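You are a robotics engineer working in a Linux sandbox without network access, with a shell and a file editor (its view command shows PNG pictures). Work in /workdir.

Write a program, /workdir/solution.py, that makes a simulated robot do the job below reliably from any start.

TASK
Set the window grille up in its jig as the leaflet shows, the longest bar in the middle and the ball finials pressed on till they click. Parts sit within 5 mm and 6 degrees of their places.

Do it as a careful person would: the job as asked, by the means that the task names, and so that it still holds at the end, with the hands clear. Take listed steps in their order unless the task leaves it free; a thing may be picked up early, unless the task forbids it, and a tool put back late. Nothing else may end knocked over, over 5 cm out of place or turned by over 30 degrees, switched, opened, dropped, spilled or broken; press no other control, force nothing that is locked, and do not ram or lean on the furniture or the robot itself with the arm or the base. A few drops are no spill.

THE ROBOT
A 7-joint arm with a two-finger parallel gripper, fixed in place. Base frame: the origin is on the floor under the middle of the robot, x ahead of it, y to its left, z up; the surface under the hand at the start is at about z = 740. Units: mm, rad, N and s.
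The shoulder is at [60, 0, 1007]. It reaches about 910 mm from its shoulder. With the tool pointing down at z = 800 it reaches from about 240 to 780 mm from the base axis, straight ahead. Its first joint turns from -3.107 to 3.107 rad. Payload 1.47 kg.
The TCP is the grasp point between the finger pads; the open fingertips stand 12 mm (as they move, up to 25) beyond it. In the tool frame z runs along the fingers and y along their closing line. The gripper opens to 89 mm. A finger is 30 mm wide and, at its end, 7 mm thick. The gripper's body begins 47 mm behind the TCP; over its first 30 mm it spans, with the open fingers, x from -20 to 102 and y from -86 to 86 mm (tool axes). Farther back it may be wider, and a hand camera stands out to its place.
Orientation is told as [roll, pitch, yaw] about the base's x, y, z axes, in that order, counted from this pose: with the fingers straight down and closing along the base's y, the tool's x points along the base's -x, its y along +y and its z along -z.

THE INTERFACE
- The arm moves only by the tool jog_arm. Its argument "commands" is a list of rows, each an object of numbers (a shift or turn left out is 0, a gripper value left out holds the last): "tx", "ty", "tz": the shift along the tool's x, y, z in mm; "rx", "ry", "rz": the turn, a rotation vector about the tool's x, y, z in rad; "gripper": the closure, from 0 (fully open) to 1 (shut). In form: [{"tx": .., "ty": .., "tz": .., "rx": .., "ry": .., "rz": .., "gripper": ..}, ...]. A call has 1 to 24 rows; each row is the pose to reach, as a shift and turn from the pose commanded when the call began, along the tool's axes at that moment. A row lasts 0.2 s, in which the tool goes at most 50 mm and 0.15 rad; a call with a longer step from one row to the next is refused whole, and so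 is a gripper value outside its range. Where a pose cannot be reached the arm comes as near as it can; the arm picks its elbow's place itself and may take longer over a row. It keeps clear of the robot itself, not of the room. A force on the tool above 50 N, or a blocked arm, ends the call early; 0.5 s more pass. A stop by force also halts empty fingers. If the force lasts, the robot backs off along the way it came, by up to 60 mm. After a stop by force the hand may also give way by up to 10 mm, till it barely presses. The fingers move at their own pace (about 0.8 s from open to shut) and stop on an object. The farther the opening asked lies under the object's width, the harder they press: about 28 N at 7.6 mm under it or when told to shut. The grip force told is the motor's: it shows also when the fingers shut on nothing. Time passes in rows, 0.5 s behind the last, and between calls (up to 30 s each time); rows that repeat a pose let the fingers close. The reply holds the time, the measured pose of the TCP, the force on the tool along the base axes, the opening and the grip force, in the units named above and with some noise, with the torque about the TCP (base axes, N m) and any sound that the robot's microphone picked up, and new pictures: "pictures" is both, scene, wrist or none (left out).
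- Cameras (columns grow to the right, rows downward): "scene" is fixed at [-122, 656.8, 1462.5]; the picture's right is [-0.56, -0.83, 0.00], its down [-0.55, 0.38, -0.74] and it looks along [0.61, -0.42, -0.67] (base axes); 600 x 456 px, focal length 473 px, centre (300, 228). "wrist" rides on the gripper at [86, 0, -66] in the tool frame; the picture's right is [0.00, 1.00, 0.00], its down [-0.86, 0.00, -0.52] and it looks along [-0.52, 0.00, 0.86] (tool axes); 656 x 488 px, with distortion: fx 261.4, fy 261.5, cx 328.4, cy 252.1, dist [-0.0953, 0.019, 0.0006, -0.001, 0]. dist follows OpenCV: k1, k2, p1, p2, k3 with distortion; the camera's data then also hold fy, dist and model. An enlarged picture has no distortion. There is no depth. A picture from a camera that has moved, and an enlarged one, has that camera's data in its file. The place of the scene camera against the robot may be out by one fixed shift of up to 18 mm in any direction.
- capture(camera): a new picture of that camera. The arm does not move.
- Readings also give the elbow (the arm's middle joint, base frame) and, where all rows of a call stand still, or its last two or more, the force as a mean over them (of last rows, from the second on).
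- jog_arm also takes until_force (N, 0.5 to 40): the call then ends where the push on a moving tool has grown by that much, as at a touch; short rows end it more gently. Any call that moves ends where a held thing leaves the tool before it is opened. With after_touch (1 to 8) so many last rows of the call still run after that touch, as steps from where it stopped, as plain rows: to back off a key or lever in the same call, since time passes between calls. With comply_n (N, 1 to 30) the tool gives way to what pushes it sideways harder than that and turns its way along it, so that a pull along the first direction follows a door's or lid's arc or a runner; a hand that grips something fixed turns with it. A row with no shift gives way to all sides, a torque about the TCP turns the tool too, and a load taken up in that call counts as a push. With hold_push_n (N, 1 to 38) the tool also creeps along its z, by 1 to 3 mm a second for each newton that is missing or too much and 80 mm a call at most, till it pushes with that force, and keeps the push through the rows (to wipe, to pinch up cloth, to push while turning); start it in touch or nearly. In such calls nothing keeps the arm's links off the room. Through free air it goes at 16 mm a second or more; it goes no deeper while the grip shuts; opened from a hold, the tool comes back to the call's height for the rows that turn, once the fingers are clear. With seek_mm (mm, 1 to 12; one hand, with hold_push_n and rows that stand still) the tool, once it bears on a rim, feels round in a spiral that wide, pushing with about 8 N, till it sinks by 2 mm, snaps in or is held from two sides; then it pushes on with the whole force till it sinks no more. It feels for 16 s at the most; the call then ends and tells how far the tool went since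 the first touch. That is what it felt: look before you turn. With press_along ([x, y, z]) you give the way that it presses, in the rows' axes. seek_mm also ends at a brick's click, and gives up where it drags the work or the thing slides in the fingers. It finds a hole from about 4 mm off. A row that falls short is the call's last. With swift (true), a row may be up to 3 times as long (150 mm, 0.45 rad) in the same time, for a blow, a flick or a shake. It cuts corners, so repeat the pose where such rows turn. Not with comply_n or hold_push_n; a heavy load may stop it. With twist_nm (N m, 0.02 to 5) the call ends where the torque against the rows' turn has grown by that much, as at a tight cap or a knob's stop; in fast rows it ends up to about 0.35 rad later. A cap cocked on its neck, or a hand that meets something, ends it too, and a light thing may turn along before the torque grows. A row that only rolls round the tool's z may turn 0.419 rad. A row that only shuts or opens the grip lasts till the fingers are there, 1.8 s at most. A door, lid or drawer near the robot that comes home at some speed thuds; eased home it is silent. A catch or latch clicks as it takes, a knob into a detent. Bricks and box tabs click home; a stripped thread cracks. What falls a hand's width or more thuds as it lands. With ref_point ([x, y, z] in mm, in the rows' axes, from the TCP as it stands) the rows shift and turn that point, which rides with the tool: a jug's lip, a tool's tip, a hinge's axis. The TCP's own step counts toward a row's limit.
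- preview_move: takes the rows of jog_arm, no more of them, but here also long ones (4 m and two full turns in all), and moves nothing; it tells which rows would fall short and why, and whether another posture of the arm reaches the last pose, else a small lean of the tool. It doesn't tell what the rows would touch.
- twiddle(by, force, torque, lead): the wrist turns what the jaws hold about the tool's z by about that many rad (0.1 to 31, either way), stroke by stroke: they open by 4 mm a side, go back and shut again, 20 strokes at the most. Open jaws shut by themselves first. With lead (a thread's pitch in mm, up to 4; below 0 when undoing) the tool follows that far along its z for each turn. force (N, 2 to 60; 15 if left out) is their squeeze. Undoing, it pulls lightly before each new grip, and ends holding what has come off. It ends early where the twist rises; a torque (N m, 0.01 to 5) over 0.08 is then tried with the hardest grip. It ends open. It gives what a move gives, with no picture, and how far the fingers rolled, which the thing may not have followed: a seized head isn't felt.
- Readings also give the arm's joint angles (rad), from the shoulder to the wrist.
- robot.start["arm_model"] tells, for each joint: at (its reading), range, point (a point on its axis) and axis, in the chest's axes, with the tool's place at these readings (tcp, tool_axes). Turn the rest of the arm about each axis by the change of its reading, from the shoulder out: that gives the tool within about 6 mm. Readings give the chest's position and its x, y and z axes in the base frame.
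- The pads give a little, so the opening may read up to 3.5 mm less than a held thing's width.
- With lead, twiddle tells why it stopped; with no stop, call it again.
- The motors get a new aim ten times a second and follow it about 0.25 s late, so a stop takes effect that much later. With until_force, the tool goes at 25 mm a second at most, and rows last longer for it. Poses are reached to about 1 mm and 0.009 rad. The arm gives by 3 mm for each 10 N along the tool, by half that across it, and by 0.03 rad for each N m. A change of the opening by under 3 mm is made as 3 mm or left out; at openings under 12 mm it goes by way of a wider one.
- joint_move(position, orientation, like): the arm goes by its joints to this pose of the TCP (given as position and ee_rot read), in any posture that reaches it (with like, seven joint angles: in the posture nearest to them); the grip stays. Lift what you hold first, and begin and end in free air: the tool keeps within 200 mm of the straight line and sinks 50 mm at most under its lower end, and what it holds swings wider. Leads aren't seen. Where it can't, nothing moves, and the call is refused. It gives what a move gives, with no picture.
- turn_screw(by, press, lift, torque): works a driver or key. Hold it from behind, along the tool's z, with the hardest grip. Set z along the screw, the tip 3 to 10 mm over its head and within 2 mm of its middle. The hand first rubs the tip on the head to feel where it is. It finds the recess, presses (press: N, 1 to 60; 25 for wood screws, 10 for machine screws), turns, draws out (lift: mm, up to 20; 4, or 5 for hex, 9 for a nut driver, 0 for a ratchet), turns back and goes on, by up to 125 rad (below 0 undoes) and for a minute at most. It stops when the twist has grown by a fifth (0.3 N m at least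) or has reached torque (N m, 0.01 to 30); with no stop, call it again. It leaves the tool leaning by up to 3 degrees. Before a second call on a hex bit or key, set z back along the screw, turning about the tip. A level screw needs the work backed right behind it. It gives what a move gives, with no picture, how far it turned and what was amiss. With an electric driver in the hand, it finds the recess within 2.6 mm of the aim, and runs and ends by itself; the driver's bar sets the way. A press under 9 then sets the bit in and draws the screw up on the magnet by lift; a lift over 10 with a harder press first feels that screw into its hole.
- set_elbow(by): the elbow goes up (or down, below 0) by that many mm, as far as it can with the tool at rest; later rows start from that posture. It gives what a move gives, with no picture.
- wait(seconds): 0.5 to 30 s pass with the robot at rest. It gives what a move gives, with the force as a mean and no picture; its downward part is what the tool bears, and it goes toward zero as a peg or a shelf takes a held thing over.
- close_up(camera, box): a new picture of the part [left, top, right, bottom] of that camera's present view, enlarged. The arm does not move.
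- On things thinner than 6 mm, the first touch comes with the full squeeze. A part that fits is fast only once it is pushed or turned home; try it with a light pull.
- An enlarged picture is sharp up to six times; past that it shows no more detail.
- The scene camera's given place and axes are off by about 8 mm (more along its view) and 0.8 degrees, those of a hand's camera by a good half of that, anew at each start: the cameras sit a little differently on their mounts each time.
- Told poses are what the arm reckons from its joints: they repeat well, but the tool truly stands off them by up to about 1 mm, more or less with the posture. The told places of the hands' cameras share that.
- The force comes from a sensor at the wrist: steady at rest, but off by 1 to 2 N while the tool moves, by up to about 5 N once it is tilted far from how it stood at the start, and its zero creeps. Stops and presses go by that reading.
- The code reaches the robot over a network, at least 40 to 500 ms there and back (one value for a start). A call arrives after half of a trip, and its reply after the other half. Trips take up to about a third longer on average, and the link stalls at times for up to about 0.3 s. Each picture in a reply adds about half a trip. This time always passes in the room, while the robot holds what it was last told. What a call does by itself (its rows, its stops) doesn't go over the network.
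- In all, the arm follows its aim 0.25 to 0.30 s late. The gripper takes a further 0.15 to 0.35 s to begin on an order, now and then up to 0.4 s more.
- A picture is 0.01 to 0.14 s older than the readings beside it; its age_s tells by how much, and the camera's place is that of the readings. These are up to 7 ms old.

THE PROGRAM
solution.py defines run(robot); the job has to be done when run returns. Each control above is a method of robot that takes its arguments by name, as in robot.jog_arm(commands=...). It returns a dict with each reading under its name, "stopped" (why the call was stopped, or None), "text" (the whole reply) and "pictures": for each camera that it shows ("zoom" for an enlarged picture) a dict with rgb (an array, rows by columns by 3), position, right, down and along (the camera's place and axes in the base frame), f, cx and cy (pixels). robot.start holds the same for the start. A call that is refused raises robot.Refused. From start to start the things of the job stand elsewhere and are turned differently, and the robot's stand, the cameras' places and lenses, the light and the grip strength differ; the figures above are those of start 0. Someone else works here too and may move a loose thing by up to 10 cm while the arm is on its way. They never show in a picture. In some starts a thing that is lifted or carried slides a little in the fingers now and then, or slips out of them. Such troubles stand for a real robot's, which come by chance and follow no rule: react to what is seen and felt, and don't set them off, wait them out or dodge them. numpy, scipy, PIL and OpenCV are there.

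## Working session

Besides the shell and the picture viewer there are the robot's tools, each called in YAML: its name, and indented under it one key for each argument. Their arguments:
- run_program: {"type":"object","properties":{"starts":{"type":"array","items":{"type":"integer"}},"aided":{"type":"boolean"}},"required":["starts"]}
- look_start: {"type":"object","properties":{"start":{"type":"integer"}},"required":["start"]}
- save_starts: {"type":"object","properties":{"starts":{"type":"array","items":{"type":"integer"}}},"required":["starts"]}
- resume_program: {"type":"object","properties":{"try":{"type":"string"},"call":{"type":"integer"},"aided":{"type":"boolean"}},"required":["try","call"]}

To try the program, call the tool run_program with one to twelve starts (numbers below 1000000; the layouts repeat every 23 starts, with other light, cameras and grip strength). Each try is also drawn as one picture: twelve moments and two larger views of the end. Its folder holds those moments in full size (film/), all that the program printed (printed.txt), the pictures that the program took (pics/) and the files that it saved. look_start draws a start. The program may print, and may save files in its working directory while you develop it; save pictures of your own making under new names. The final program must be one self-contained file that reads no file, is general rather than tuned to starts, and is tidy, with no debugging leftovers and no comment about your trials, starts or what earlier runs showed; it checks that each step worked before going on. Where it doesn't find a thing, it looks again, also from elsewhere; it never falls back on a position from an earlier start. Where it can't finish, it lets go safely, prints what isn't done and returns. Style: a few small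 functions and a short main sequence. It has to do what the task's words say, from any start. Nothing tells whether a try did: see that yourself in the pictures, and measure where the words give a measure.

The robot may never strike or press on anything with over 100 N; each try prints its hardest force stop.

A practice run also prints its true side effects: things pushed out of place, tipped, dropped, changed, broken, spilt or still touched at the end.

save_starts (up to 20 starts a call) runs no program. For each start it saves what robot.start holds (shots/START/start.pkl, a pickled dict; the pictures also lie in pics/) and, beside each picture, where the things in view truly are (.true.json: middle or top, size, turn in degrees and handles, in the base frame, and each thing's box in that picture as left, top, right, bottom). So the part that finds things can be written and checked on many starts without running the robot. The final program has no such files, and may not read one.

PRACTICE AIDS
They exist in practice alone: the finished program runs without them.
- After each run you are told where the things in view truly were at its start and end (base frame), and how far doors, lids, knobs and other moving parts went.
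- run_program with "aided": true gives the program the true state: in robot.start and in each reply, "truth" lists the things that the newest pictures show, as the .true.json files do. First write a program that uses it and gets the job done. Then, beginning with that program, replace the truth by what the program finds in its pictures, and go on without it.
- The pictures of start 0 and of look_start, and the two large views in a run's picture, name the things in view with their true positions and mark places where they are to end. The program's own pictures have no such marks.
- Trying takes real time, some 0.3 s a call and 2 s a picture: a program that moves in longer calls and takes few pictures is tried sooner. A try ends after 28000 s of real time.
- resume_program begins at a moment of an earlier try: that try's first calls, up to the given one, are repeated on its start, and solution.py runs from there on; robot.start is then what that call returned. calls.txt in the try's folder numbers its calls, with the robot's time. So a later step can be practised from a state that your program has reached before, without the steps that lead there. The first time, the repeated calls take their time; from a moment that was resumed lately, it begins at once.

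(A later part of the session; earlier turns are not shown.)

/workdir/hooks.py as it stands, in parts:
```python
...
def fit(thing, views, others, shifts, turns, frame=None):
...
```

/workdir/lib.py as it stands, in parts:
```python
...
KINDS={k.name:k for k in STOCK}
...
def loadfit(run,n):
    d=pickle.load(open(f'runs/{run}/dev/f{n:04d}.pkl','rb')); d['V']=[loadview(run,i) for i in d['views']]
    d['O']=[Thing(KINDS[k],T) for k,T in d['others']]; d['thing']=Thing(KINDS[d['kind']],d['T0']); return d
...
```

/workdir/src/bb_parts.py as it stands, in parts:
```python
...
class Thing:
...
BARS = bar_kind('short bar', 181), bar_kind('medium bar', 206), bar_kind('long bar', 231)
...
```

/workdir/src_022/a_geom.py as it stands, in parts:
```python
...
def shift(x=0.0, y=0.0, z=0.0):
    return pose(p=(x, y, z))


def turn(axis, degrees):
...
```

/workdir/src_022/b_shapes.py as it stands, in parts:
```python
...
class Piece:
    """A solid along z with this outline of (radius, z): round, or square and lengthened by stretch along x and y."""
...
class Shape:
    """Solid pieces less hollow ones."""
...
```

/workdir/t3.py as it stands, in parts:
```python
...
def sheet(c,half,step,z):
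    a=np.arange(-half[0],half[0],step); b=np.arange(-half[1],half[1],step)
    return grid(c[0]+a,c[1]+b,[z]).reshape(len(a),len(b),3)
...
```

```bash
cd /workdir; cat hooks.py lg.py an.py sheet.py ed.py; cat lib.py
```

```text
# ---- development hooks (not part of the final program)
import os, pickle, time, traceback
os.makedirs('dev', exist_ok=True)
_log = open('dev/log.txt', 'w', buffering=1); _S = dict(t=0, n=0, pic=0, truth=None, depth=0, calls=0, fitter=None, quiet=0)
np.set_printoptions(suppress=True, precision=1, linewidth=200)
def L(*a): print(f"{_S['calls']:4d} {_S['t']:6.0f} {time.process_time():4.0f}", ' ' * _S['depth'], *a, file=_log)
def _rel(T):
    f = _S['fitter']; j = [t for t in f.bench.fixtures if t.kind is JIG] if f and f.bench else []
    return inverse(j[0].T) @ T if j else T
def _p(T): return str(_rel(T)[:3, 3])
def _draw(view, things, others):
    im = np.clip(view.rgb, 0, 255).astype('u1')
    for t in things:
        P, _ = outline(t, view, [o for o in others if o is not t], 500)
        for p in (view.project(P) if len(P) else []): cv2.circle(im, (int(round(p[0] * 16)), int(round(p[1] * 16))), 8, (0, 255, 0), -1, cv2.LINE_AA, 4)
    return im
class _Spy:
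    def __init__(s, robot): s.r = robot; s.start = robot.start; s.Refused = robot.Refused
    def __getattr__(s, name):
        def call(**k):
            try: r = getattr(s.r, name)(**k)
            except s.Refused as e: L('REFUSED', name, e); raise
            _S['calls'] += 1; _S['t'] = r.get('t', _S['t'])
            if r.get('truth'): _S['truth'] = r['truth']
            if r.get('stopped') or 'heard' in r['text'] or 'out of reach' in r['text']:
                L('  ~', name, str(r.get('stopped')).replace('stopped in ', '').replace('the force on the tool ', 'F ')[:24], *[x[:60] for x in r['text'].split('\n') if 'heard' in x or 'reach' in x], 'z', r['position'][2], 'F', r['force'], 'op', r['opening'])
            return r
        return call
def _err(thing):
    tr = [(np.subtract(thing.middle, u['centre']), u) for u in _S['truth'] or [] if thing.kind.name.replace(' bar', '') in u['name']]
    if not tr: return ''
    e, u = min(tr, key=lambda x: np.linalg.norm(x[0]))
    return f"e={e} tilt {u.get('tilt')}" if np.linalg.norm(e) < 25 else ''
_fit = fit
def fit(thing, views, others, shifts, turns, frame=None):
    T0 = thing.T; m = _fit(thing, views, others, shifts, turns, frame); axes = np.eye(3)
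    if _S['quiet']: _S.get('ms', []).append(m); return m
    _S['n'] += 1; d = axes.T @ (thing.place - T0[:3, 3]); r = np.degrees(axes.T @ rotvec(thing.T[:3, :3] @ T0[:3, :3].T))
    if shifts[0] != 3 and turns[2] != 0.1:
        L(f"fit#{_S['n']} {thing.kind.name} m={m:.2f} d={d} r={r}", _err(thing))
        cv2.imwrite(f"dev/f{_S['n']:04d}.jpg", np.hstack([_draw(v, [thing], others) for v in views[-2:]])[..., ::-1])
    pickle.dump(dict(kind=thing.kind.name, T0=T0, T=thing.T, views=[v.id for v in views], others=[(o.kind.name, o.T) for o in others], shifts=shifts, turns=turns, frame=frame, m=m, truth=_S['truth']), open(f"dev/f{_S['n']:04d}.pkl", 'wb'))
    return m
_fl = fit_likeliest
def fit_likeliest(thing, *a):
    if a[2][0] == 3: _S['quiet'] += 1; m = _fl(thing, *a); _S['quiet'] -= 1; return m
    T0 = thing.T; _S['quiet'] += 1; _S['ms'] = []; m = _fl(thing, *a); _S['quiet'] -= 1
    if np.linalg.norm(rotvec(T0[:3, :3].T @ thing.T[:3, :3])) > 0.25 or (thing.kind in BARS and thing.T[2, 2] < 0.8): L('lookalike', thing.kind.name, np.round(_S['ms'], 2).tolist())
    fit(Thing(thing.kind, thing.T), *a); return m
_vi = View.__init__
def _view(self, picture, tool, opening, mount=np.eye(4)):
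    _vi(self, picture, tool, opening, mount); _S['pic'] += 1; self.id = _S['pic']
    pickle.dump((dict(picture, rgb=cv2.imencode('.jpg', picture['rgb'], [1, 97])[1]), tool, opening, mount), open(f'dev/v{self.id:04d}.pkl', 'wb'))
View.__init__ = _view
def _wrap(cls, name, before=None, after=None, quiet=0):
    old = getattr(cls, name)
    def new(self, *a, **k):
        if before: L(name, before(self, *a, **k))
        _S['depth'] += 1; _S['quiet'] += quiet
        try: r = old(self, *a, **k)
        except Trouble as e: L('TROUBLE in', name, e); raise
        finally: _S['depth'] -= 1; _S['quiet'] -= quiet
        if after: L(name, '->', after(self, r))
        return r
    setattr(cls, name, new)
def _hand(T): T = _rel(T); return f'{T[:3,3]} yaw {heading(np.cross(UP, T[:3,1])):.0f} tilt {np.degrees(np.arcsin(T[2,0])):.0f}'
def _state(f): 
    b = f.bench; return dict(wood=b.wood, mount=b.mount, height=b.height, top=b.top.astype('f2'), q=f.arm.q, **{n: [(t.kind.name, t.T, t.examined) for t in getattr(b, n)] for n in ('fixtures', 'loose', 'mounted')})
def _save(f, seat, *a, **k):
    pickle.dump(_state(f), open(f"dev/s{_S['calls']:04d}.pkl", 'wb')); return f'==== {seat.kind.name} {_p(seat.T)}'
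_wrap(Bench, 'best', None, lambda b, r: ' '.join(f'{t.kind.name} {t.note[0]:.2f}/{t.note[1]:.2f} {t.middle.round()}' for _, t in b.rated[:len(r) + 1]), 1)
_wrap(Fitter, 'survey', lambda f, **k: _count('survey'))
_wrap(Fitter, 'install', _save)
_wrap(Fitter, 'examine', lambda f, t: f'{t.kind.name} {_p(t.T)}', lambda f, r: r)
_wrap(Fitter, 'plans', None, lambda f, r: f'{len(r)} best {r[0][0]:.1f} held {r[0][2].held[:3,3]}' if r else 'none')
_wrap(Fitter, 'take', lambda f, t, h, T, q: f'{t.kind.name} {_hand(T)}', lambda f, r: f'op {f.arm.opening} held {f.hold.held[:3,3]}')
_wrap(Fitter, 'put', lambda f, s: '')
_wrap(Fitter, 'lower', lambda f, T, e: _hand(T), lambda f, r: f'{r} {_p(f.arm.at)} F {f.arm.force}')
_wrap(Fitter, 'press', None, lambda f, r: r)
_wrap(Fitter, 'lay_down', lambda f: '')
_wrap(Fitter, 'feel_down', lambda f: '')
_wrap(Arm, 'seek', lambda a: '')
_wrap(Fitter, 'find_urgent', None, lambda f, r: [(t.kind.name, _p(t.T)) for t in f.urgent])
_search = search
def search(thing, *a):
    T0 = thing.T; _S['quiet'] += 1; _search(thing, *a); _S['quiet'] -= 1
    if thing.T is not T0: L('search moved', thing.kind.name, thing.place - T0[:3, 3], np.degrees(rotvec(T0[:3, :3].T @ thing.T[:3, :3])))
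_wrap(Fitter, 'sits', lambda f, t, s: '', lambda f, r: r)
class _Stop(Exception): pass
_CFG = eval(open('/workdir/dev.cfg').read())
def _drop(f, where):
    p = _CFG.get('drop', {}).get(_START, {}).get(f.part.kind.name.split()[-1], 0)
    if _luck.random() < p / 2 and _S.get('drops', 0) < _CFG.get('maxdrops', 9):
        _S['drops'] = _S.get('drops', 0) + 1
        if f.part.kind in BARS: f.arm.aim = f.arm.at; f.arm.jog(f.arm.aim @ turn('y', _luck.choice([-12, 12])))
        L('DROP', f.part.kind.name, where, _p(f.arm.at)); f.arm.set_fingers(f.hold.width + 25); f.arm.pause(); f.arm.set_fingers(0); raise Trouble('dropped for a test')
_go = Pilot.go
def _go2(a, T, q, terrain):
    f = _S['fitter']
    if not f.part: return _go(a, T, q, terrain)
    _drop(f, 'lift'); sw = a.swing
    def swing(p):
        sw(a.q + (p - a.q) * _luck.uniform(0.1, 1)); _drop(f, 'way'); sw(p)
    if _START in _CFG.get('drop', {}): a.swing = swing
    try: _go(a, T, q, terrain)
    finally: a.__dict__.pop('swing', None)
Pilot.go = _go2
def _count(name):
    _S[name] = _S.get(name, 0) + 1
    if _S[name] > _CFG[name]: raise _Stop(name)
    return ''
_wrap(Fitter, 'recover', lambda f: _count('recover'))
def _chk(f, *v):
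    _S['h0'] = f.hold.held; _S['ms'] = []; _S['n'] += 1
    pickle.dump(dict(kind=f.part.kind.name, T0=f.arm.at @ f.hold.held, at=f.arm.at, views=[x.id for x in v], others=[], truth=_S['truth']), open(f"dev/f{_S['n']:04d}.pkl", 'wb'))
_ch = Fitter.check_hold
def _check(f, *v):
    _chk(f, *v); _S['quiet'] += 1
    try: _ch(f, *v)
    finally:
        _S['quiet'] -= 1; h0, h = _S['h0'], inverse(f.arm.at) @ f.part.T
        L(f"hold#{_S['n']} m={'/'.join(f'{m*100:.0f}' for m in _S['ms'])} d={(h - h0)[:3, 3]} r={np.degrees(rotvec(h[:3, :3] @ h0[:3, :3].T))} op={f.arm.opening}", _err(f.part))
        cv2.imwrite(f"dev/f{_S['n']:04d}.jpg", np.hstack([_draw(x.carried(f.arm.at), [f.part], []) for x in v])[..., ::-1])
Fitter.check_hold = _check
_fi = Fitter.__init__
def _init(self, robot): _fi(self, robot); _S['fitter'] = self
Fitter.__init__ = _init
_run = run
def _resume(robot):
    d, n = open('/workdir/resume.txt').read().split(); d = f'/workdir/runs/{d}/dev'; n = int(n)
    st, b = pickle.load(open(f'{d}/start.pkl', 'rb')), pickle.load(open(f'{d}/s{n:04d}.pkl', 'rb')); _S['calls'] = n
    now = dict(robot.start); robot.start = st; K = {k.name: k for k in STOCK}
    def init(self, r):
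        _init(self, r); self.arm.read(now); self.arm.aim = self.arm.at
        B = self.bench = Bench.__new__(Bench); B.mistakes = []
        B.wood, B.mount, B.height, B.top = b['wood'], b['mount'], b['height'], b['top'].astype('f4')
        for name in ('fixtures', 'loose', 'mounted'):
            setattr(B, name, [Thing(K[k], T) for k, T, _ in b[name]])
            for t, (_, _, e) in zip(getattr(B, name), b[name]): t.examined = e
        done = list(B.mounted); inst = self.install
        self.take_stock = lambda: None; self.make_room = lambda: None; sv = self.survey
        def first(): self.survey = sv
        self.survey = first
        def install(seat, **k):
            if not done: return inst(seat, **k)
            seat.part = done.pop(0); return seat.part
        self.install = install
    Fitter.__init__ = init
def run(robot):
    cv2.setNumThreads(1)
    if robot.start['t'] > 1: _resume(robot)
    global _START, _luck, build
    _START = [k for k in range(12) if np.array_equal(pickle.load(open(f'/workdir/shots/{k}/start.pkl', 'rb'))['pictures']['scene']['position'], robot.start['pictures']['scene']['position'])]
    _START = (_START + [-1])[0]; L('start', _START, os.getcwd()); _luck = np.random.default_rng(_START + 100 + _CFG.get('seed', 0))
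    pickle.dump({k: v for k, v in robot.start.items()}, open('dev/start.pkl', 'wb'))
    try: _run(_Spy(robot))
    except _Stop as e: L('STOP', e)
    except Exception: L(traceback.format_exc()); print('CRASH', traceback.format_exc()[-300:])
    import resource; L('end', resource.getrusage(0).ru_maxrss // 1000, 'MB')
import sys,re
# condensed log: lg.py RUN [from] [to] [-v]
run=sys.argv[1]; a=int(sys.argv[2]) if len(sys.argv)>2 else 0; b=int(sys.argv[3]) if len(sys.argv)>3 else 10**9
for l in open(f'/workdir/runs/{run}/dev/log.txt'):
    m=re.match(r' *(\d+) +(\d+) +(\d+) +(.*)',l)
    if not m: print(l.rstrip()); continue
    n=int(m[1]); t=m[4]
    if not a<=n<=b or t.startswith(('plans -> none','put','sits ')) and not 'False' in t: continue
    t=re.sub(r'\s+',' ',t).replace('[ ','[').replace(' ]',']').replace('-0. ','0 ').replace('0. ','0 ').replace('-0.]','0]').replace('0.]','0]').replace(' tilt 0','').replace(' tilt None','')
    print(n,t[:170])
# anomalies of runs: an.py 019
import sys,re,glob,collections,numpy as np
M=collections.defaultdict(list)
for run in sorted(glob.glob(f'/workdir/runs/{sys.argv[1]}*')):
    print('##',run.split('/')[-1]); ctx=''; kind=''; out=[]; last=''
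    for l in open(run+'/dev/log.txt'):
        m=re.match(r' *(\d+) +(\d+) +(\d+) +(.*)',l)
        if not m: out.append(l.rstrip()); continue
        n=m[1]; t=re.sub(r'\s+',' ',m[4]).replace('[ ','[').replace(' ]',']'); w=t.split()
        if w[0] in('examine','take','put','sits') and '->' not in t: ctx=w[0]
        if w[0]=='take' and '->' not in t: kind=t[5:].split(' [')[0]
        f=re.match(r'fit#(\d+) (.*) m=([\d.]+)',t)
        if f: M[(f[2].split()[-1] if 'bar' in f[2] and 'rack' not in f[2] else f[2],ctx)].append(float(f[3])); last=t
        h=re.match(r'hold#(\d+) m=(\d+)/(\d+)/(\d+)[/\d]* d=\[(.*?)\] r=\[(.*?)\]',t)
        if h:
            M[((kind.split() or ['?'])[-1],'hold')].append(max(map(int,h.groups()[1:4]))/100); d,r=(np.abs(np.array(x.split(),float)).max() for x in h.groups()[4:6])
            if d>2.5 or r>(4 if kind in('finial','ring','sleeve') else 1.5): out.append(f'{n} {kind} {t[:75]}')
        if 'examine -> False' in t: out.append(f'{n} reject {last[:32]}'+(' REAL' if 'e=' in last else ''))
        elif 'TROUBLE' in t or 'REFUSED' in t or 'STOP' in t or t.startswith(('lay_down','feel_down','seek','DROP','RECOVERED','find_urgent -> [(')) or t.startswith('end'): out.append(f'{n} {t[:90]}'+(f' t={m[2]} cpu={m[3]}' if t.startswith('end') else ''))
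        elif '-> False' in t: out.append(f'{n} {kind} {t[:15]}')
        elif t.startswith('survey') and n!='0': out.append(f'{n} survey')
        elif t.startswith('~') and 'F changed' not in t and 'snap' not in t: out.append(f'{n} {kind} {t[:80]}')
    print(' | '.join(out))
if len(sys.argv)>2:
  for k in sorted(M): print(*k,len(M[k]),np.percentile(M[k],[0,10,50]).round(2),end='; ')
import cv2,sys,numpy as np
run=sys.argv[1]; ims=[]
W=int(sys.argv[2])
for n in sys.argv[3:]:
    im=cv2.imread(f'/workdir/runs/{run}/dev/f{int(n):04d}.jpg')
    k=round(im.shape[1]/im.shape[0]/1.344)
    for p in np.array_split(im,k,1):
        p=cv2.resize(p,(W,int(W/1.344)),interpolation=cv2.INTER_AREA); cv2.putText(p,n,(4,16),0,0.55,(0,255,255),1); ims.append(p)
cols=max(1,1320//W); ims+=[ims[0]*0]*(-len(ims)%cols)
cv2.imwrite('/workdir/v/sheet.png',np.vstack([np.hstack(ims[i:i+cols]) for i in range(0,len(ims),cols)]))
def edit(path, *pairs):
    s=open(path).read()
    for a,b in pairs:
        assert s.count(a)==1,(path,a[:70],s.count(a))
        s=s.replace(a,b)
    open(path,'w').write(s)
def between(path,a,b):
    s=open(path).read(); i=s.index(a); return s[i:s.index(b,i)] if b else s[i:]
G,P,E,D,A,B,S,H=['src/'+n+'.py' for n in 'g_work f_plan e_spot d_vision c_arm bb_parts b_shapes h_main'.split()]
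import pickle,time,sys,glob
for f in ('a_geom','b_shapes','bb_parts','c_arm','d_vision','e_spot','f_plan','g_work','h_main'):
    try: src=open(f'/workdir/src/{f}.py').read()
    except FileNotFoundError: continue
    exec(compile(src,f,'exec'))
np.set_printoptions(suppress=True,precision=2,linewidth=170)
def draw(view,things,others=(),S=1,crop=None):
    im=cv2.resize(np.clip(view.rgb,0,255).astype('u1'),None,fx=S,fy=S,interpolation=cv2.INTER_CUBIC)
    allp=[]
    for t in things:
        P,_=outline(t,view,[o for o in others if o is not t])
        if not len(P): continue
        for p in (view.project(P)+.5)*S-.5: cv2.circle(im,(int(round(p[0]*16)),int(round(p[1]*16))),12,(0,255,0),-1,cv2.LINE_AA,4); allp.append(p)
    if crop and allp:
        c=(np.min(allp,0)+np.max(allp,0))/2; im=cv2.getRectSubPix(im,crop,(float(int(c[0]))+.5,float(int(c[1]))+.5))
    return im
def tile(ims,cols,out):
    h=max(i.shape[0] for i in ims); w=max(i.shape[1] for i in ims)
    ims=[np.pad(i,((0,h-i.shape[0]),(0,w-i.shape[1]),(0,0))) for i in ims]; ims+=[ims[0]*0]*(-len(ims)%cols)
    cv2.imwrite(out,np.vstack([np.hstack(ims[i:i+cols]) for i in range(0,len(ims),cols)])[...,::-1])
def oldlog(run,mount):
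    st,log=pickle.load(open(f'runs/{run}/log.pkl','rb')); V={}; L=st
    for i,(tag,r) in enumerate(log):
        if 'position' in r: L=r
        T=pose(Rotation.from_euler('xyz',L['ee_rot']).as_matrix()@np.diag([-1.,1,-1]),L['position'])
        for c,k in r['pictures'].items():
            if k['rgb'].shape[1]==656: V[i]=View(k,T,L['opening'],mount); V[i].truth=r.get('truth')
    return st,V
KINDS={k.name:k for k in STOCK}
def restore(st,b):
    class R: pass
    r=R(); r.start=st; f=Fitter(r); B=f.bench=Bench.__new__(Bench); B.mistakes=[]
    B.wood,B.mount,B.height,B.top=b['wood'],b['mount'],b['height'],b['top'].astype('f4')
    for n in ('fixtures','loose','mounted'):
        setattr(B,n,[Thing(KINDS[k],T) for k,T,_ in b[n]])
    return f
def loadview(run,i):
    p,tool,op,mount=pickle.load(open(f'runs/{run}/dev/v{i:04d}.pkl','rb')); return View(dict(p,rgb=cv2.imdecode(p['rgb'],1)),tool,op,mount)
def loadfit(run,n):
    d=pickle.load(open(f'runs/{run}/dev/f{n:04d}.pkl','rb')); d['V']=[loadview(run,i) for i in d['views']]
    d['O']=[Thing(KINDS[k],T) for k,T in d['others']]; d['thing']=Thing(KINDS[d['kind']],d['T0']); return d
def terr(d,t):
    tr=[np.subtract(t.middle,u['centre']) for u in d['truth'] or [] if t.kind.name.replace(' bar','') in u['name']]
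    return min(tr,key=np.linalg.norm) if tr else None
def dry(run,n):
    """Fitter with a robot that only pretends to move"""
    st=pickle.load(open(f'runs/{run}/dev/start.pkl','rb')); b=pickle.load(open(f'runs/{run}/dev/s{n:04d}.pkl','rb')); f=restore(st,b); a=f.arm
    for nm in ('fixtures','loose','mounted'):
        for t,(_,_,e) in zip(getattr(f.bench,nm),b[nm]): t.examined=e
    def setq(q): a.q=q; a.at=a.aim=a.kin.forward(q[None])[0][0]
    def jog(T,*x,**k):
        q=a.q
        for s in np.linspace(0,1,6)[1:]:
            w=inverse(a.at)@T; q,ok=a.kin.follow((a.at@pose(matrix(rotvec(w[:3,:3])*s),w[:3,3]*s))[None],q[None]); q=q[0]
        setq(q)
        if not ok[0]: print('jog short')
        return True
    a.jog=jog; a.swing=setq; a.set_fingers=lambda w:setattr(a,'opening',w); a.pause=lambda *x:None; a.view=lambda *x:None; setq(b['q']); a.setq=setq
    return f
```

```bash
cd /workdir; python lg.py 024_start4 560 900 | cut -c1-150 | head -120
```

```text
562 best -> short bar 0.50/0.35 [415. -414. 745.] short bar 0.35/0.43 [568. 96. 744.]
562 examine short bar [-402.6 95.4 4.9]
572 search moved short bar [1.4 -11.9 2.4] [0 -0.1 20.6]
572 lookalike short bar [0.29, 0.34]
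572 fit#90 short bar m=0.35 d=[0 0.5 0] r=[0 -0.2 0] 
572 examine -> False
572 survey 
624 best -> short bar 0.33/0.42 [568. 96. 743.] short bar 0.48/0.35 [415. -404. 745.]
624 examine short bar [120.4 -107.2 2.8]
634 lookalike short bar [0.64, 0.54]
634 fit#93 short bar m=0.64 d=[0 0 0] r=[0 0 0] e=[5.5 -10.1 -1.1] tilt 90
634 examine -> True
634 plans -> 8 best 1.9 held [-60.6 0 3.5]
634 take short bar [4.3 -177.7 27.7] yaw 119 tilt 20
640 fit#96 short bar m=0.59 d=[-0.1 0 -0.4] r=[-0.1 0.1 0.1] e=[-0.3 -0.8 -0.8] tilt 90
648 hold#97 m=78/79/72/70/63/51/50 d=[-0.1 0.3 -0.3] r=[0 -0.2 0] op=9.9 e=[0.4 -0.5 -0.4] tilt 90
648 take -> op 9.9 held [-60.4 -0.3 4.2]
651 DROP short bar way [-99.6 -47.1 235.7]
652 ~ jog_arm None heard: thud z 976.1 F [-0.1, -0.6, 0.5] op 35.3
654 TROUBLE in put dropped for a test
654 recover 
658 survey 
710 best -> long bar 0.80/0.50 [605. 320 868.] long bar 0.46/0.33 [415. -391. 744.]
710 best -> medium bar 0.61/0.29 [602. 270 858.] medium bar 0.51/0.35 [415. -404. 744.] medium bar 0.54/0.32 [607. 223. 856.]
710 best -> short bar 0.51/0.37 [606. 224. 844.] short bar 0.32/0.28 [589. -142. 744.] short bar 0.27/0.27 [415. 226. 749.]
710 best -> finial 0.71/0.24 [457. -345. 751.] finial 0.63/0.24 [638. -251. 748.] finial 0.56/0.20 [298. -466. 750] finial 0.40/0.35 [353. -442. 750] 
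710 best -> rail 0.98/0.46 [560 -435. 766.] rail 0.98/0.43 [610 -431. 765.] rail 0.53/0.28 [611. -420 760]
710 best -> ring 0.79/0.43 [430 50 762.] ring 0.75/0.47 [326. 312. 762.] ring 0.80/0.39 [553. 232. 762.] ring 0.62/0.38 [540 101. 763.] ring 0.35/0.19
710 best -> sleeve 0.76/0.39 [740 54. 769.] sleeve 0.80/0.34 [402. -93. 767.] sleeve 0.72/0.28 [602. -14. 769.] sleeve 0.41/0.19 [920 -175. 770]
710 examine short bar [325.1 -97.5 194.5]
720 search moved short bar [0.1 -0.2 19.3] [0 0.1 -0.6]
720 fit#98 short bar m=0.73 d=[0 0 0] r=[0 0 0] 
720 examine -> True
720 examine short bar [44.9 -107.5 3.8]
734 lookalike short bar [0.5, 0.42]
734 fit#101 short bar m=0.50 d=[0 0 0] r=[0 0 0] e=[-3.4 -12.1 -0.9] tilt 90
734 examine -> True
734 plans -> 36 best 0.5 held [-13. 0 -10.2]
734 take short bar [318.8 -96.8 204.1] yaw -180 tilt -30
739 fit#104 short bar m=0.73 d=[0 0.4 -0.2] r=[0.2 0 0.1] 
747 hold#105 m=70/71/57/55/53/52/55 d=[-0.2 0.2 -0.1] r=[0.2 0 -0.1] op=9.9 
747 take -> op 9.9 held [-13.2 -0.1 -9.5]
754 hold#106 m=75/78/55/78/53/59/50 d=[-1.1 0.2 1.1] r=[0 -0.4 0] op=9.9 
757 hold#107 m=68/69/60/69/47/51/49 d=[-0.1 0.2 -0.1] r=[0 0.1 0] op=9.9 
757 fit#108 rail m=0.64 d=[0.9 -0.1 -0.2] r=[0 0 0] e=[-0.4 -1. -0.3]
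759 lower [-115.4 -9.2 180.1] yaw -90 tilt -30
760 ~ jog_arm row 10: F changed by as z 944.5 F [0.2, -0.3, 1.1] op 9.9
761 ~ jog_arm row 5: F changed by as m z 944.5 F [0.1, -0.3, 0.9] op 9.9
764 ~ jog_arm row 5: F changed by as m z 944.6 F [0.4, -0.3, 0.2] op 9.9
767 ~ jog_arm row 5: F changed by as m z 944.5 F [0.0, 0.3, 0.5] op 9.9
770 ~ jog_arm row 4: F changed by as m z 945.5 F [-0.5, -0.4, -0.1] op 9.9
773 ~ jog_arm row 5: F changed by as m z 944.2 F [0.4, -0.3, 1.0] op 9.9
776 ~ jog_arm row 4: F changed by as m z 945.8 F [-2.0, -0.4, -0.5] op 9.9
779 ~ jog_arm row 5: F changed by as m z 944.5 F [0.1, -0.9, 0.6] op 9.9
779 lower -> False [-113.3 -9.7 204.3] F [0.1 -0.9 0.6]
783 hold#109 m=80/81/58/81/55/59/53 d=[-0.1 0.2 -0.2] r=[-0.1 -0.3 0.1] op=9.9 
786 hold#110 m=73/74/54/74/49/50/52 d=[0 -0.1 -0.1] r=[0 -0.3 0] op=9.9 
786 fit#111 rail m=0.64 d=[0 0.1 -0.2] r=[0 0 0] e=[-0.4 -0.9 -0.5]
788 lower [-114.5 -8.6 179.7] yaw -90 tilt -29
789 ~ jog_arm row 9: F changed by as m z 944.7 F [-0.1, -0.7, 1.0] op 9.9
790 ~ jog_arm row 5: F changed by as m z 944.6 F [0.6, -0.8, 1.0] op 9.9
793 ~ jog_arm row 5: F changed by as m z 944.3 F [0.7, -1.5, 0.6] op 9.9
796 ~ jog_arm row 5: F changed by as m z 944.3 F [0.1, -0.6, 1.0] op 9.9
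799 ~ jog_arm row 5: F changed by as m z 944.1 F [-0.1, -1.2, 0.5] op 9.9
802 ~ jog_arm row 5: F changed by as m z 944.0 F [0.6, -0.9, 1.1] op 9.9
805 ~ jog_arm row 5: F changed by as m z 944.0 F [-0.3, -0.9, 0.5] op 9.9
808 ~ jog_arm row 5: F changed by as m z 944.2 F [1.0, -2.9, 0.0] op 9.9
808 lower -> False [-112.7 -8.1 204.] F [1. -2.9 0]
812 hold#112 m=79/80/60/73/54/59/59 d=[-0.1 -0.2 -0.2] r=[0 -0.2 0] op=9.9 
815 hold#113 m=77/77/71/78/55/55/58 d=[0 0.1 0] r=[0 0 0] op=9.9 
815 fit#114 rail m=0.61 d=[-0.1 0.1 -0.2] r=[0 0 0] e=[-0.5 -0.8 -0.7]
817 lower [-116.6 -9.5 179.3] yaw -90 tilt -29
818 ~ jog_arm row 8: F changed by as m z 947.9 F [0.4, 0.2, -1.1] op 9.9
819 ~ jog_arm row 4: F changed by as m z 946.6 F [0.2, -0.1, -1.1] op 9.9
822 ~ jog_arm row 7: F changed by as m z 944.3 F [0.3, -0.1, 1.1] op 9.9
825 ~ jog_arm row 5: F changed by as m z 944.3 F [-0.1, 0.9, -0.4] op 9.9
828 ~ jog_arm row 4: F changed by as m z 945.9 F [-3.1, -0.6, 1.6] op 9.9
831 ~ jog_arm row 5: F changed by as m z 943.9 F [0.5, 0.1, 0.4] op 9.9
834 ~ jog_arm row 4: F changed by as m z 945.7 F [-3.9, 1.3, 2.4] op 9.9
837 ~ jog_arm row 5: F changed by as m z 944.1 F [0.6, -0.7, 0.8] op 9.9
837 lower -> False [-115.3 -9.4 203.9] F [0.6 -0.7 0.8]
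841 hold#115 m=76/79/66/78/55/51/47 d=[0.1 0 0] r=[0 -1.1 0] op=9.9 
844 hold#116 m=77/77/57/77/49/56/60 d=[0 0 -0.1] r=[0 0 0] op=9.9 
844 fit#117 rail m=0.63 d=[-0.1 -0.4 -0.1] r=[0 0 0] e=[-0.6 -1.1 -0.8]
846 lower [-114.2 -10.5 179.3] yaw -90 tilt -28
847 ~ jog_arm row 5: F changed by as m z 956.5 F [-0.4, -1.4, 0.1] op 9.9
848 ~ jog_arm row 5: F changed by as m z 955.4 F [-0.3, -1.3, 0.4] op 9.9
848 lower -> False [-114.4 -11.7 215.2] F [-0.3 -1.3 0.4]
852 hold#118 m=76/81/76/79/53/52/45 d=[1.1 -0.2 -0.5] r=[-0.1 -2.1 0] op=9.9 
855 hold#119 m=74/75/72/72/52/57/51 d=[0.1 0 0] r=[0.1 -0.1 0] op=9.9 
855 fit#120 rail m=0.64 d=[0 0.5 -0.1] r=[0 0 0] e=[-0.6 -0.7 -0.8]
857 lower [-115.6 -6.9 179.6] yaw -90 tilt -26
858 ~ jog_arm row 9: F changed by as m z 944.5 F [0.2, -0.2, 1.0] op 9.9
859 ~ jog_arm row 5: F changed by as m z 944.4 F [1.1, -0.4, 0.2] op 9.9
862 ~ jog_arm row 5: F changed by as m z 944.3 F [1.4, -0.6, 0.2] op 9.9
865 ~ jog_arm row 5: F changed by as m z 944.1 F [0.3, 0.1, 0.4] op 9.9
868 ~ jog_arm row 5: F changed by as m z 944.1 F [0.5, -0.2, 0.8] op 9.9
871 ~ jog_arm row 5: F changed by as m z 944.2 F [1.1, -0.3, 0.9] op 9.9
874 ~ jog_arm row 5: F changed by as m z 943.7 F [0.1, -0.2, 0.3] op 9.9
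877 ~ jog_arm row 5: F changed by as m z 943.9 F [0.9, -1.8, 0.2] op 9.9
877 lower -> False [-113.8 -5.9 203.7] F [0.9 -1.8 0.2]
881 hold#121 m=80/78/56/79/57/59/57 d=[-0.3 0.3 -0.5] r=[0 0 0] op=9.9 
884 hold#122 m=68/68/57/69/44/44/48 d=[0 -0.2 -0.1] r=[0 -0.1 0] op=9.9 
884 fit#123 rail m=0.62 d=[-0.1 0 0] r=[0 0 0] e=[-0.6 -0.7 -0.8]
886 lower [-116.4 -10.7 179.] yaw -90 tilt -26
887 ~ jog_arm row 5: F changed by as m z 955.1 F [-0.4, 0.2, -0.1] op 9.9
888 ~ jog_arm row 5: F changed by as m z 954.7 F [-0.5, 0.0, 0.2] op 9.9
888 lower -> False [-116.2 -10.6 214.5] F [-0.5 0 0.2]
889 TROUBLE in put the short bar does not go in
889 recover 
894 DROP short bar way [216.7 -107.1 270.8]
895 ~ jog_arm None heard: thud z 1011.5 F [0.3, -0.5, 0.5] op 35.3
897 TROUBLE in put dropped for a test
900 survey 
```

```bash
cd /workdir; python lg.py 024_start4 900 2400 | grep -v '~ jog' | cut -c1-130 | grep -v 'hold#\|^[0-9]* lower \[\|fit#.* rail\|best ->' | head -120
```

```text
900 survey 
952 examine short bar [49.4 -159.2 4.3]
963 lookalike short bar [0.55, 0.5]
963 fit#124 short bar m=0.55 d=[0 0 0.1] r=[0 -0.1 0] 
963 examine -> True
963 plans -> 4 best 3.9 held [58.9 0 -5.6]
963 take short bar [-68.8 -69.8 28.5] yaw 162 tilt -30
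969 fit#127 short bar m=0.59 d=[-0.1 0.1 0.5] r=[-0.2 0.1 0] e=[-3.5 -12. -0.7] tilt 90
977 take -> op 9.9 held [59.2 -0.3 -5.4]
1009 lower -> True [-137.3 -0.2 152.5] F [0.9 -1.2 0.7]
1019 fit#132 short bar m=0.63 d=[1.7 -0.3 1.4] r=[0 0.4 0.2] e=[1. -0.3 0.2] tilt 180
1019 fit#133 short bar m=0.57 d=[0.8 -0.4 0] r=[0 0 0.2] e=[0.7 -0.4 -1.2] tilt 180
1019 install ==== short bar [117.2 -0.9 194.1]
1019 plans -> 132 best 0.6 held [-50.2 0 -23.8]
1019 plans -> 6 best 0.2 held [-57.3 0 33.]
1019 take short bar [117.9 -154.3 27.4] yaw 4 tilt -10
1026 fit#134 short bar m=0.60 d=[0.6 -0.8 0.3] r=[-0.2 0 0] 
1034 take -> op 9.9 held [-76.9 -0.5 36.2]
1050 lower -> True [555.3 152.1 28.5] F [-0.1 -1. 4.5]
1053 examine short bar [483.3 193.5 4.8]
1065 lookalike short bar [0.59, 0.51]
1065 fit#138 short bar m=0.59 d=[0 0 0] r=[0 0 0] 
1065 examine -> True
1065 plans -> 6 best 0.7 held [-50.2 0 -23.8]
1065 take short bar [524.3 169.4 28.] yaw -30 tilt 50
1072 fit#141 short bar m=0.63 d=[-0.1 0.2 -0.2] r=[0.2 -0.1 0.1] 
1080 take -> op 9.9 held [-50.3 0.4 -23.1]
1114 lower -> False [118.6 -25.5 169.8] F [0.7 -1.4 0.9]
1143 lower -> False [119. -25.5 170] F [0.7 -1. 1.2]
1172 lower -> False [116.7 -25.2 170] F [0.4 -0.9 1.2]
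1201 lower -> False [119.1 -26.6 170.6] F [0.2 -1.6 -0.2]
1230 lower -> False [118.9 -23.8 170.3] F [0.5 -0.9 1.]
1241 lower -> False [114.9 -28.6 181.9] F [-0.2 -0.3 -1.5]
1242 TROUBLE in put the short bar does not go in
1242 recover 
1260 lower -> True [524.8 168.8 28.6] F [1. -0.2 0.8]
1265 examine short bar [480.8 194.8 4.7]
1278 lookalike short bar [0.59, 0.51]
1278 fit#163 short bar m=0.59 d=[0 0 0] r=[0 0 0] 
1278 examine -> True
1278 plans -> 6 best 1.5 held [-50.2 0 -23.8]
1278 take short bar [525. 168.9 28.3] yaw -30 tilt 50
1285 fit#166 short bar m=0.62 d=[-0.1 0 -0.1] r=[0.1 -0.1 0] 
1293 take -> op 9.9 held [-50.4 0.2 -24.]
1327 lower -> False [118.2 -24.3 169.] F [1.1 -0.8 1.2]
1356 lower -> False [119.2 -26.4 169.6] F [0.4 -1.9 0.6]
1385 lower -> False [117.1 -26.6 170.2] F [0.3 -1.3 0.8]
1396 lower -> False [117.9 -28.5 181.7] F [0.2 -1.1 -0.6]
1425 lower -> False [117. -24.9 169.9] F [0.8 -0.9 0.9]
1436 lower -> False [115.2 -29.7 184.8] F [0 -0.6 0.4]
1437 TROUBLE in put the short bar does not go in
1437 recover 
1454 lower -> True [526. 168.6 29.] F [0.7 -0.9 1.9]
1459 examine short bar [481.1 194.1 4.9]
1473 lookalike short bar [0.58, 0.51]
1473 fit#188 short bar m=0.58 d=[0 0 0] r=[0 0 0] 
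1473 examine -> True
1473 plans -> 6 best 1.5 held [-55.5 0 -14.8]
1473 take short bar [527.1 167.2 29.2] yaw -30 tilt 40
1480 fit#191 short bar m=0.64 d=[-0.3 0.1 -0.3] r=[0.2 -0.1 0] 
1488 take -> op 9.9 held [-56.2 0.3 -14.8]
1495 TROUBLE in put the short bar has turned in the fingers
1495 recover 
1508 lower -> True [537.1 162.3 32.5] F [-0.1 -1.4 3.8]
1513 survey 
1565 examine short bar [-403. 95.5 4.3]
1575 search moved short bar [1.4 -11.7 2.] [0 0 20]
1575 lookalike short bar [0.29, 0.27]
1575 fit#196 short bar m=0.29 d=[0 0 0] r=[0 -0.1 0] 
1575 examine -> False
1575 survey 
1627 examine short bar [120.3 -107. 3.2]
1637 lookalike short bar [0.67, 0.59]
1637 fit#199 short bar m=0.67 d=[0 0 0] r=[0 0 0] e=[6.5 -11.8 0] tilt 90
1637 examine -> True
1637 plans -> 7 best 1.6 held [-55.5 0 -14.8]
1637 take short bar [163.6 -79.9 29.2] yaw 32 tilt 40
1646 fit#202 short bar m=0.72 d=[-0.3 0 -0.1] r=[0 0 0] e=[6.2 -11.9 -0.2] tilt 90
1654 take -> op 9.9 held [-55.8 -0.2 -13.9]
1686 lower -> True [145. -2. 155.7] F [0.8 -1.1 1.1]
1696 fit#207 short bar m=0.49 d=[0.7 3.6 -1.9] r=[-0.8 0 0.7] e=[-0.8 -0.9 -3.3] tilt 178
1696 fit#208 short bar m=0.27 d=[-0.9 1.5 0] r=[0 0 0.2] e=[-2.4 -1.8 -1.4] tilt 178
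1696 install ==== medium bar [-58.1 -1.2 219.2]
1696 examine medium bar [372.8 -97.9 219.]
1709 fit#209 medium bar m=0.70 d=[0 0 0] r=[0 0 -0.2] e=[0.3 -1. -0.7]
1709 examine -> True
1709 examine medium bar [479.8 195.6 4.2]
1723 lookalike medium bar [0.61, 0.53]
1723 fit#212 medium bar m=0.61 d=[0 0 0] r=[0 0 0] e=[0 -0.7 -0.6] tilt 90
1723 examine -> True
1723 plans -> 31 best 0.1 held [4.5 0 -13.2]
1723 take medium bar [370.8 -97.3 205.5] yaw 0 tilt 10
1731 fit#215 medium bar m=0.80 d=[0.3 -0.3 0] r=[-0.1 0 -0.1] e=[0.7 -1.6 -0.7]
1739 take -> op 9.9 held [3.8 -0.3 -11.6]
1750 lower -> True [-56.8 0.5 205.4] F [0.1 -1.6 -0.9]
1759 fit#220 medium bar m=0.71 d=[2. 0.4 -0.1] r=[0 0.5 0.3] e=[1.4 -0.2 -0.8]
1759 fit#221 medium bar m=0.71 d=[1.3 0.4 0.1] r=[0 0 0.1] e=[1.5 -0.2 -0.7]
1759 install ==== medium bar [58.6 -1.2 219.1]
1759 plans -> 6 best 0.7 held [-50.2 0 -23.8]
1759 take medium bar [523.4 170.1 28.2] yaw -30 tilt 50
1766 fit#222 medium bar m=0.71 d=[0.2 0.5 0.1] r=[-0.1 0 0] e=[0.1 -0.2 -0.7] tilt 90
1774 take -> op 9.9 held [-50.9 -0.2 -23.2]
1789 lower -> True [59.2 -25.3 169.6] F [0.3 -0.6 4.8]
1797 fit#227 medium bar m=0.63 d=[1.7 0.7 0] r=[-0.1 0.5 0.3] e=[0.9 -0.2 -0.8]
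1797 fit#228 medium bar m=0.61 d=[1.2 0.6 0.1] r=[0 0 0.1] e=[1.2 -0.2 -0.7]
1797 install ==== long bar [0.4 -0.8 244.2]
1797 examine long bar [421.4 -97.4 243.7]
1809 fit#229 long bar m=0.73 d=[0 0 0] r=[0 0 0] e=[0.3 -0.9 -0.2]
1809 examine -> True
1809 plans -> 24 best 0.0 held [0 0 -13.6]
1809 take long bar [421.1 -97.4 230.6] yaw -90 tilt -0
1814 fit#232 long bar m=0.80 d=[-0.2 -0.1 -0.1] r=[0 0.2 0.1] e=[-0.3 -1. -0.3]
1822 take -> op 9.9 held [0.4 0.6 -13.3]
1833 lower -> True [1.4 -0.7 230.6] F [0.4 -0.7 0.5]
1841 fit#237 long bar m=0.71 d=[1.2 0.4 -0.1] r=[0.1 0.2 0.1] e=[0.9 -0.3 -0.4]
1841 fit#238 long bar m=0.67 d=[0.6 0.4 0] r=[0 0 0.1] e=[0.8 -0.4 -0.3]
1841 install ==== sleeve [-115.2 -1.4 81.2]
1841 examine sleeve [154.7 -231.2 28.]
1854 fit#239 sleeve m=0.45 d=[0 0 0] r=[0 0 0] e=[-0.5 -1. -0.9]
1854 examine -> True
```

```bash
cd /workdir; export OMP_NUM_THREADS=1; cat t36.py | head -30; python t36.py 2>&1 | tail -40 | cut -c1-200
```

```text
import re,glob,numpy as np
for run in sorted(glob.glob('runs/019*')+glob.glob('runs/021_start[235]')+glob.glob('runs/022*')+glob.glob('runs/018*')):
    rows=[];cur=None;held=''
    for l in open(run+'/dev/log.txt'):
        m=re.match(r' *(\d+) +(\d+) +(\d+) +(.*)',l)
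        if not m: continue
        t=re.sub(r'\s+',' ',m[4]).replace('[ ','[').replace(' ]',']')
        if t.startswith('take') and '->' not in t:
            cur=dict(n=m[1],k=t.split(' [')[0].split()[-1],tilt=t.split('tilt ')[-1],held='',ev=''); rows.append(cur)
        elif t.startswith('take ->'): cur['held']=t.split('op ')[1].replace(' held ','')
        elif 'held thing' in t and cur: cur['ev']+=' OUT@'+str(int(m[1])-int(cur['n']))
        elif (h:=re.match(r'hold#(\d+) m=\S+ d=\[(.*?)\] r=\[(.*?)\]',t)) and cur:
            d=np.array(h[2].split(),float)
            if np.linalg.norm(d[[0,2]])>2.2: cur['ev']+=f' slide{np.linalg.norm(d):.1f}@{int(m[1])-int(cur["n"])}'
    print(run[5:],len(rows),'takes:',' | '.join(f"{r['k']} t{r['tilt']} {r['held']}{r['ev']}" for r in rows if r['ev']))
    print('    fine:',' '.join(f"{r['k'][0]}{r['tilt']}/{r['held'][:2]}" for r in rows if not r['ev'] and r['k'] in('finial','ring')))
021_start2 21 takes: finial t30 22.1[-4.2 -0.6 20.6] slide2.4@24
    fine: r-5/16 r5/16 r-20/16 r-10/16 f40/22 f40/22 f49/22 f-21/22 f50/22
021_start3 22 takes: finial t40 22.0[-6.6 -0.1 19.5] slide2.8@21 | finial t39 22.0[-6.4 0.5 20.1] slide2.5@20
    fine: r-0/16 r-0/16 r-5/16 r-5/16 f31/22 f-20/22 f-19/22 f49/22 f-29/22
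021_start5 21 takes: 
    fine: f-1/22 r-0/16 r-5/16 r15/16 r-10/16 f28/22 f30/22 f30/22 f19/22 f0/22
022_start0 21 takes: 
    fine: r-0/15 r-10/15 r5/15 r-5/15 f20/21 f51/21 f-18/21 f40/21 f-18/21 f50/21
022_start1 19 takes: finial t5 34.3[-13.9 -5.4 15.] OUT@14 | ring t-10 16.1[2.4 0.4 39.2] slide5.3@15 | ring t60 45.8[-11.7 0.5 16.7] OUT@16 | ring t60 45.8[-10.4 0.8 17.6] OUT@15 | ring t60 46.5[-11.
    fine: r-2/16 r-0/16 r-25/16 r30/45
022_start7 21 takes: finial t38 22.3[-6.1 -0.5 18.9] slide3.5@23 slide11.8@46 | finial t49 22.1[-8.3 -0.6 18.3] slide6.2@24
    fine: f20/34 r-0/16 r0/16 r-5/16 r15/16 f37/22 f21/22 f20/22
022_start8 25 takes: finial t-20 22.1[3.2 0.3 18.3] OUT@19 | ring t25 15.8[-0.6 -0.6 35.9] OUT@17 | ring t-5 15.8[-0. -0.5 34.4] slide3.8@19 | finial t40  OUT@14 | finial t31  OUT@11
    fine: r-0/15 r15/15 r-10/15 r60/46 f50/22 f19/22 f41/22 f38/22 f22/22
022_start9 7 takes: rail t-10 21.9[1.5 -0.2 23.5] slide3.2@18
    fine: 
```

```bash
cd /workdir; python sheet.py 024_start4 440 93 132 212; python - <<'E'
import cv2
print(cv2.imread('/workdir/v/sheet.png').shape)
E
```

```text
(654, 1320, 3)
```

View /workdir/v/sheet.png

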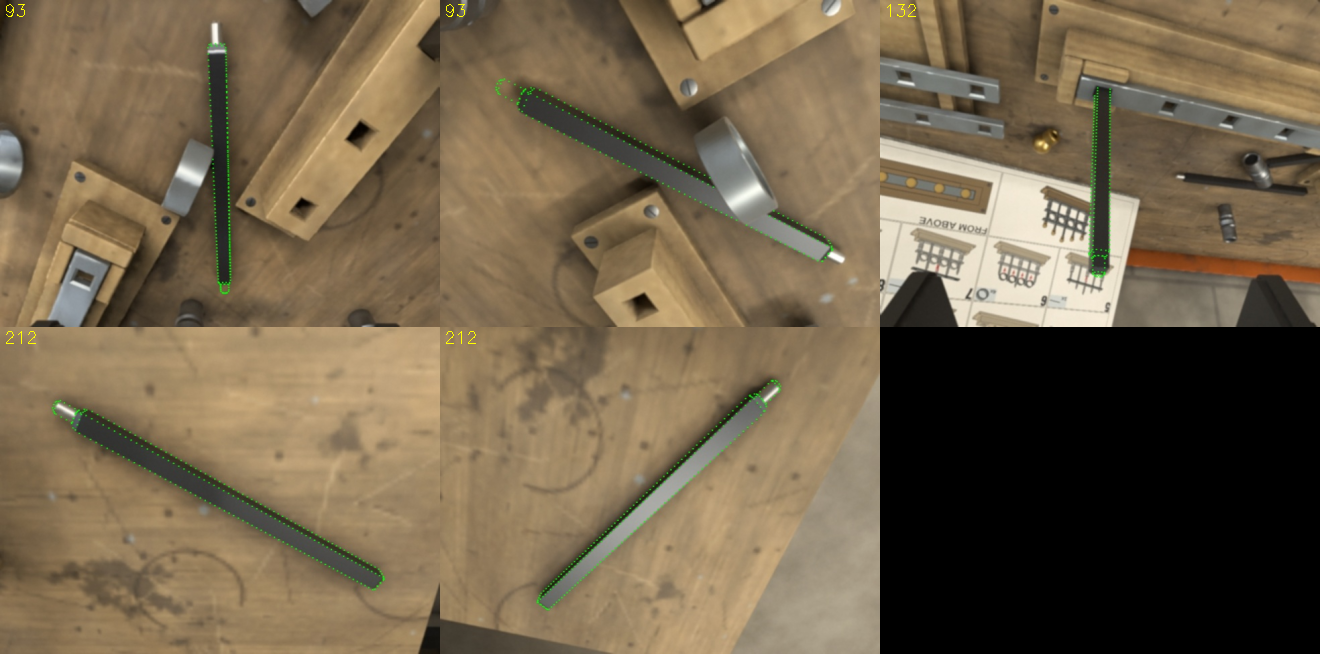

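```bash
cd /workdir; export OMP_NUM_THREADS=1; cat > t47.py <<'E'
import re,glob,os,collections
for run in sorted(glob.glob('runs/*')):
    if not os.path.exists(run+'/dev/log.txt'): continue
    cur=None;rows=[];drop=-9
    for l in open(run+'/dev/log.txt'):
        m=re.match(r' *(\d+) +(\d+) +(\d+) +(.*)',l)
        if not m: continue
        t=re.sub(r'\s+',' ',m[4]).replace('[ ','[').replace(' ]',']')
        if t.startswith('take') and '->' not in t: cur=dict(n=int(m[1]),k=t.split(' [')[0].split()[-1],ev=''); rows.append(cur)
        elif 'held thing' in t and cur: cur['ev']+=' OUT@'+str(int(m[1])-cur['n'])
        elif (h:=re.match(r'hold#(\d+) m=\S+ d=\[(.*?)\] r=\[(.*?)\]',t)) and cur:
            d=[float(x) for x in h[2].split()]; s=(d[0]**2+d[2]**2)**.5
            if s>4: cur['ev']+=f' s{s:.0f}@{int(m[1])-cur["n"]}'
    ev=[f"{i}:{r['k']}{r['ev']}" for i,r in enumerate(rows) if r['ev']]
    if ev: print(run[5:],len(rows),' | '.join(ev)[:230])
E
python t47.py
cat > t48.py <<'E'
from lib import *
for n in (93,101,124,138,163,188,199,212):
    d=loadfit('024_start4',n); t=Thing(KINDS[d['kind']],d['T']); out=[]
    for kind in BARS:
        a,b=t.shape.low[2],kind.shape.low[2]
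        for T in (t.T,t.T@shift(z=a-b),t.T@shift(z=a-11)@turn('x',180),t.T@shift(z=b-11)@turn('x',180)):
            g=Thing(kind,T); out.append(fit(g,d['V'],d['O'],(3,3,3),(.7,.7,2.7)))
    print(n,d['kind'],np.reshape(out,(3,4)).round(2).tolist())
E
python t48.py
```

```text
022_start1 19 1:finial OUT@14 | 2:ring s5@15 | 16:ring OUT@16 | 17:ring OUT@15 | 18:ring OUT@33
022_start7 21 17:finial s12@46 | 20:finial s6@24
022_start8 25 1:finial OUT@19 | 14:ring OUT@17 | 18:finial OUT@14 | 21:finial OUT@11
024_start1 25 1:finial OUT@14 | 16:ring OUT@18
024_start4 26 6:bar s20@15 | 9:bar s34@22
024_start9 23 11:ring OUT@13 | 14:ring OUT@15
93 short bar [[0.59, 0.59, 0.65, 0.65], [0.5, 0.52, 0.54, 0.6], [0.52, 0.6, 0.57, 0.62]]
101 short bar [[0.41, 0.41, 0.46, 0.46], [0.36, 0.34, 0.36, 0.39], [0.32, 0.33, 0.35, 0.38]]
124 short bar [[0.43, 0.43, 0.41, 0.41], [0.34, 0.5, 0.45, 0.34], [0.31, 0.41, 0.37, 0.32]]
138 short bar [[0.53, 0.53, 0.51, 0.51], [0.58, 0.47, 0.46, 0.54], [0.52, 0.47, 0.45, 0.52]]
163 short bar [[0.53, 0.53, 0.51, 0.51], [0.57, 0.47, 0.46, 0.55], [0.52, 0.48, 0.45, 0.52]]
188 short bar [[0.52, 0.52, 0.51, 0.51], [0.57, 0.46, 0.45, 0.55], [0.51, 0.47, 0.44, 0.52]]
199 short bar [[0.61, 0.61, 0.6, 0.6], [0.51, 0.63, 0.62, 0.54], [0.53, 0.65, 0.6, 0.57]]
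212 medium bar [[0.52, 0.57, 0.56, 0.51], [0.56, 0.56, 0.55, 0.55], [0.5, 0.52, 0.49, 0.49]]
```

```bash
cd /workdir; export OMP_NUM_THREADS=1; cat > t48.py <<'E'
from lib import *
def ends(L):
    s=Shape(Piece([(4,-L),(5,1-L),(5,-14),(3.5,-11)],(0,0)),Piece([(3.45,-11),(3.45,-1.5),(2,0)]))
    s.edges=tuple(e[(e[:,2]>-16)|(e[:,2]<3-L)] for e in s.edges); return s
EN={k:ends(-k.shape.low[2]) for k in BARS}
def run(r,ns):
  for n in ns:
    d=loadfit(r,n); t=Thing(KINDS[d['kind']],d['T']); out=[]
    for kind in BARS:
        a,b=t.shape.low[2],kind.shape.low[2]
        for T in (t.T,t.T@shift(z=a-b),t.T@shift(z=a-11)@turn('x',180),t.T@shift(z=b-11)@turn('x',180)):
            g=Thing(kind,T); g.shape=EN[kind]; out.append(fit(g,d['V'],d['O'],(.5,.5,3),(.05,.05,.05),g.T@shift(z=b/2)))
    print(n,d['kind'],np.reshape(out,(3,4)).round(2).tolist())
run('024_start4',(93,101,124,138,163,188,199,212,98,209,229,90,196))
E
python t48.py
```

```text
93 short bar [[0.3, 0.3, 0.53, 0.53], [0.22, 0.29, 0.37, 0.4], [0.26, 0.62, 0.49, 0.61]]
101 short bar [[0.28, 0.28, 0.41, 0.41], [0.2, 0.18, 0.3, 0.27], [0.2, 0.24, 0.32, 0.29]]
124 short bar [[0.26, 0.26, 0.26, 0.26], [0.11, 0.44, 0.32, 0.13], [0.12, 0.26, 0.21, 0.09]]
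138 short bar [[0.32, 0.32, 0.26, 0.26], [0.46, 0.14, 0.18, 0.3], [0.29, 0.23, 0.22, 0.26]]
163 short bar [[0.34, 0.34, 0.24, 0.24], [0.46, 0.12, 0.18, 0.31], [0.3, 0.21, 0.2, 0.27]]
188 short bar [[0.32, 0.32, 0.26, 0.26], [0.46, 0.13, 0.18, 0.33], [0.29, 0.2, 0.19, 0.28]]
199 short bar [[0.35, 0.35, 0.42, 0.42], [0.21, 0.44, 0.5, 0.25], [0.26, 0.65, 0.47, 0.38]]
212 medium bar [[0.31, 0.35, 0.27, 0.27], [0.42, 0.42, 0.33, 0.33], [0.28, 0.28, 0.23, 0.21]]
98 short bar [[0.63, 0.63, 0.29, 0.29], [0.63, 0.17, 0.18, 0.29], [0.63, 0.0, 0.0, 0.29]]
209 medium bar [[0.52, 0.2, 0.19, 0.29], [0.52, 0.52, 0.29, 0.29], [0.52, 0.15, 0.13, 0.29]]
229 long bar [[0.54, 0.14, 0.18, 0.24], [0.62, 0.18, 0.26, 0.31], [0.62, 0.62, 0.31, 0.31]]
90 short bar [[0.12, 0.12, 0.11, 0.11], [0.12, 0.15, 0.13, 0.19], [0.12, 0.18, 0.15, 0.22]]
196 short bar [[0.11, 0.11, 0.13, 0.13], [0.13, 0.14, 0.12, 0.13], [0.13, 0.19, 0.14, 0.17]]
```

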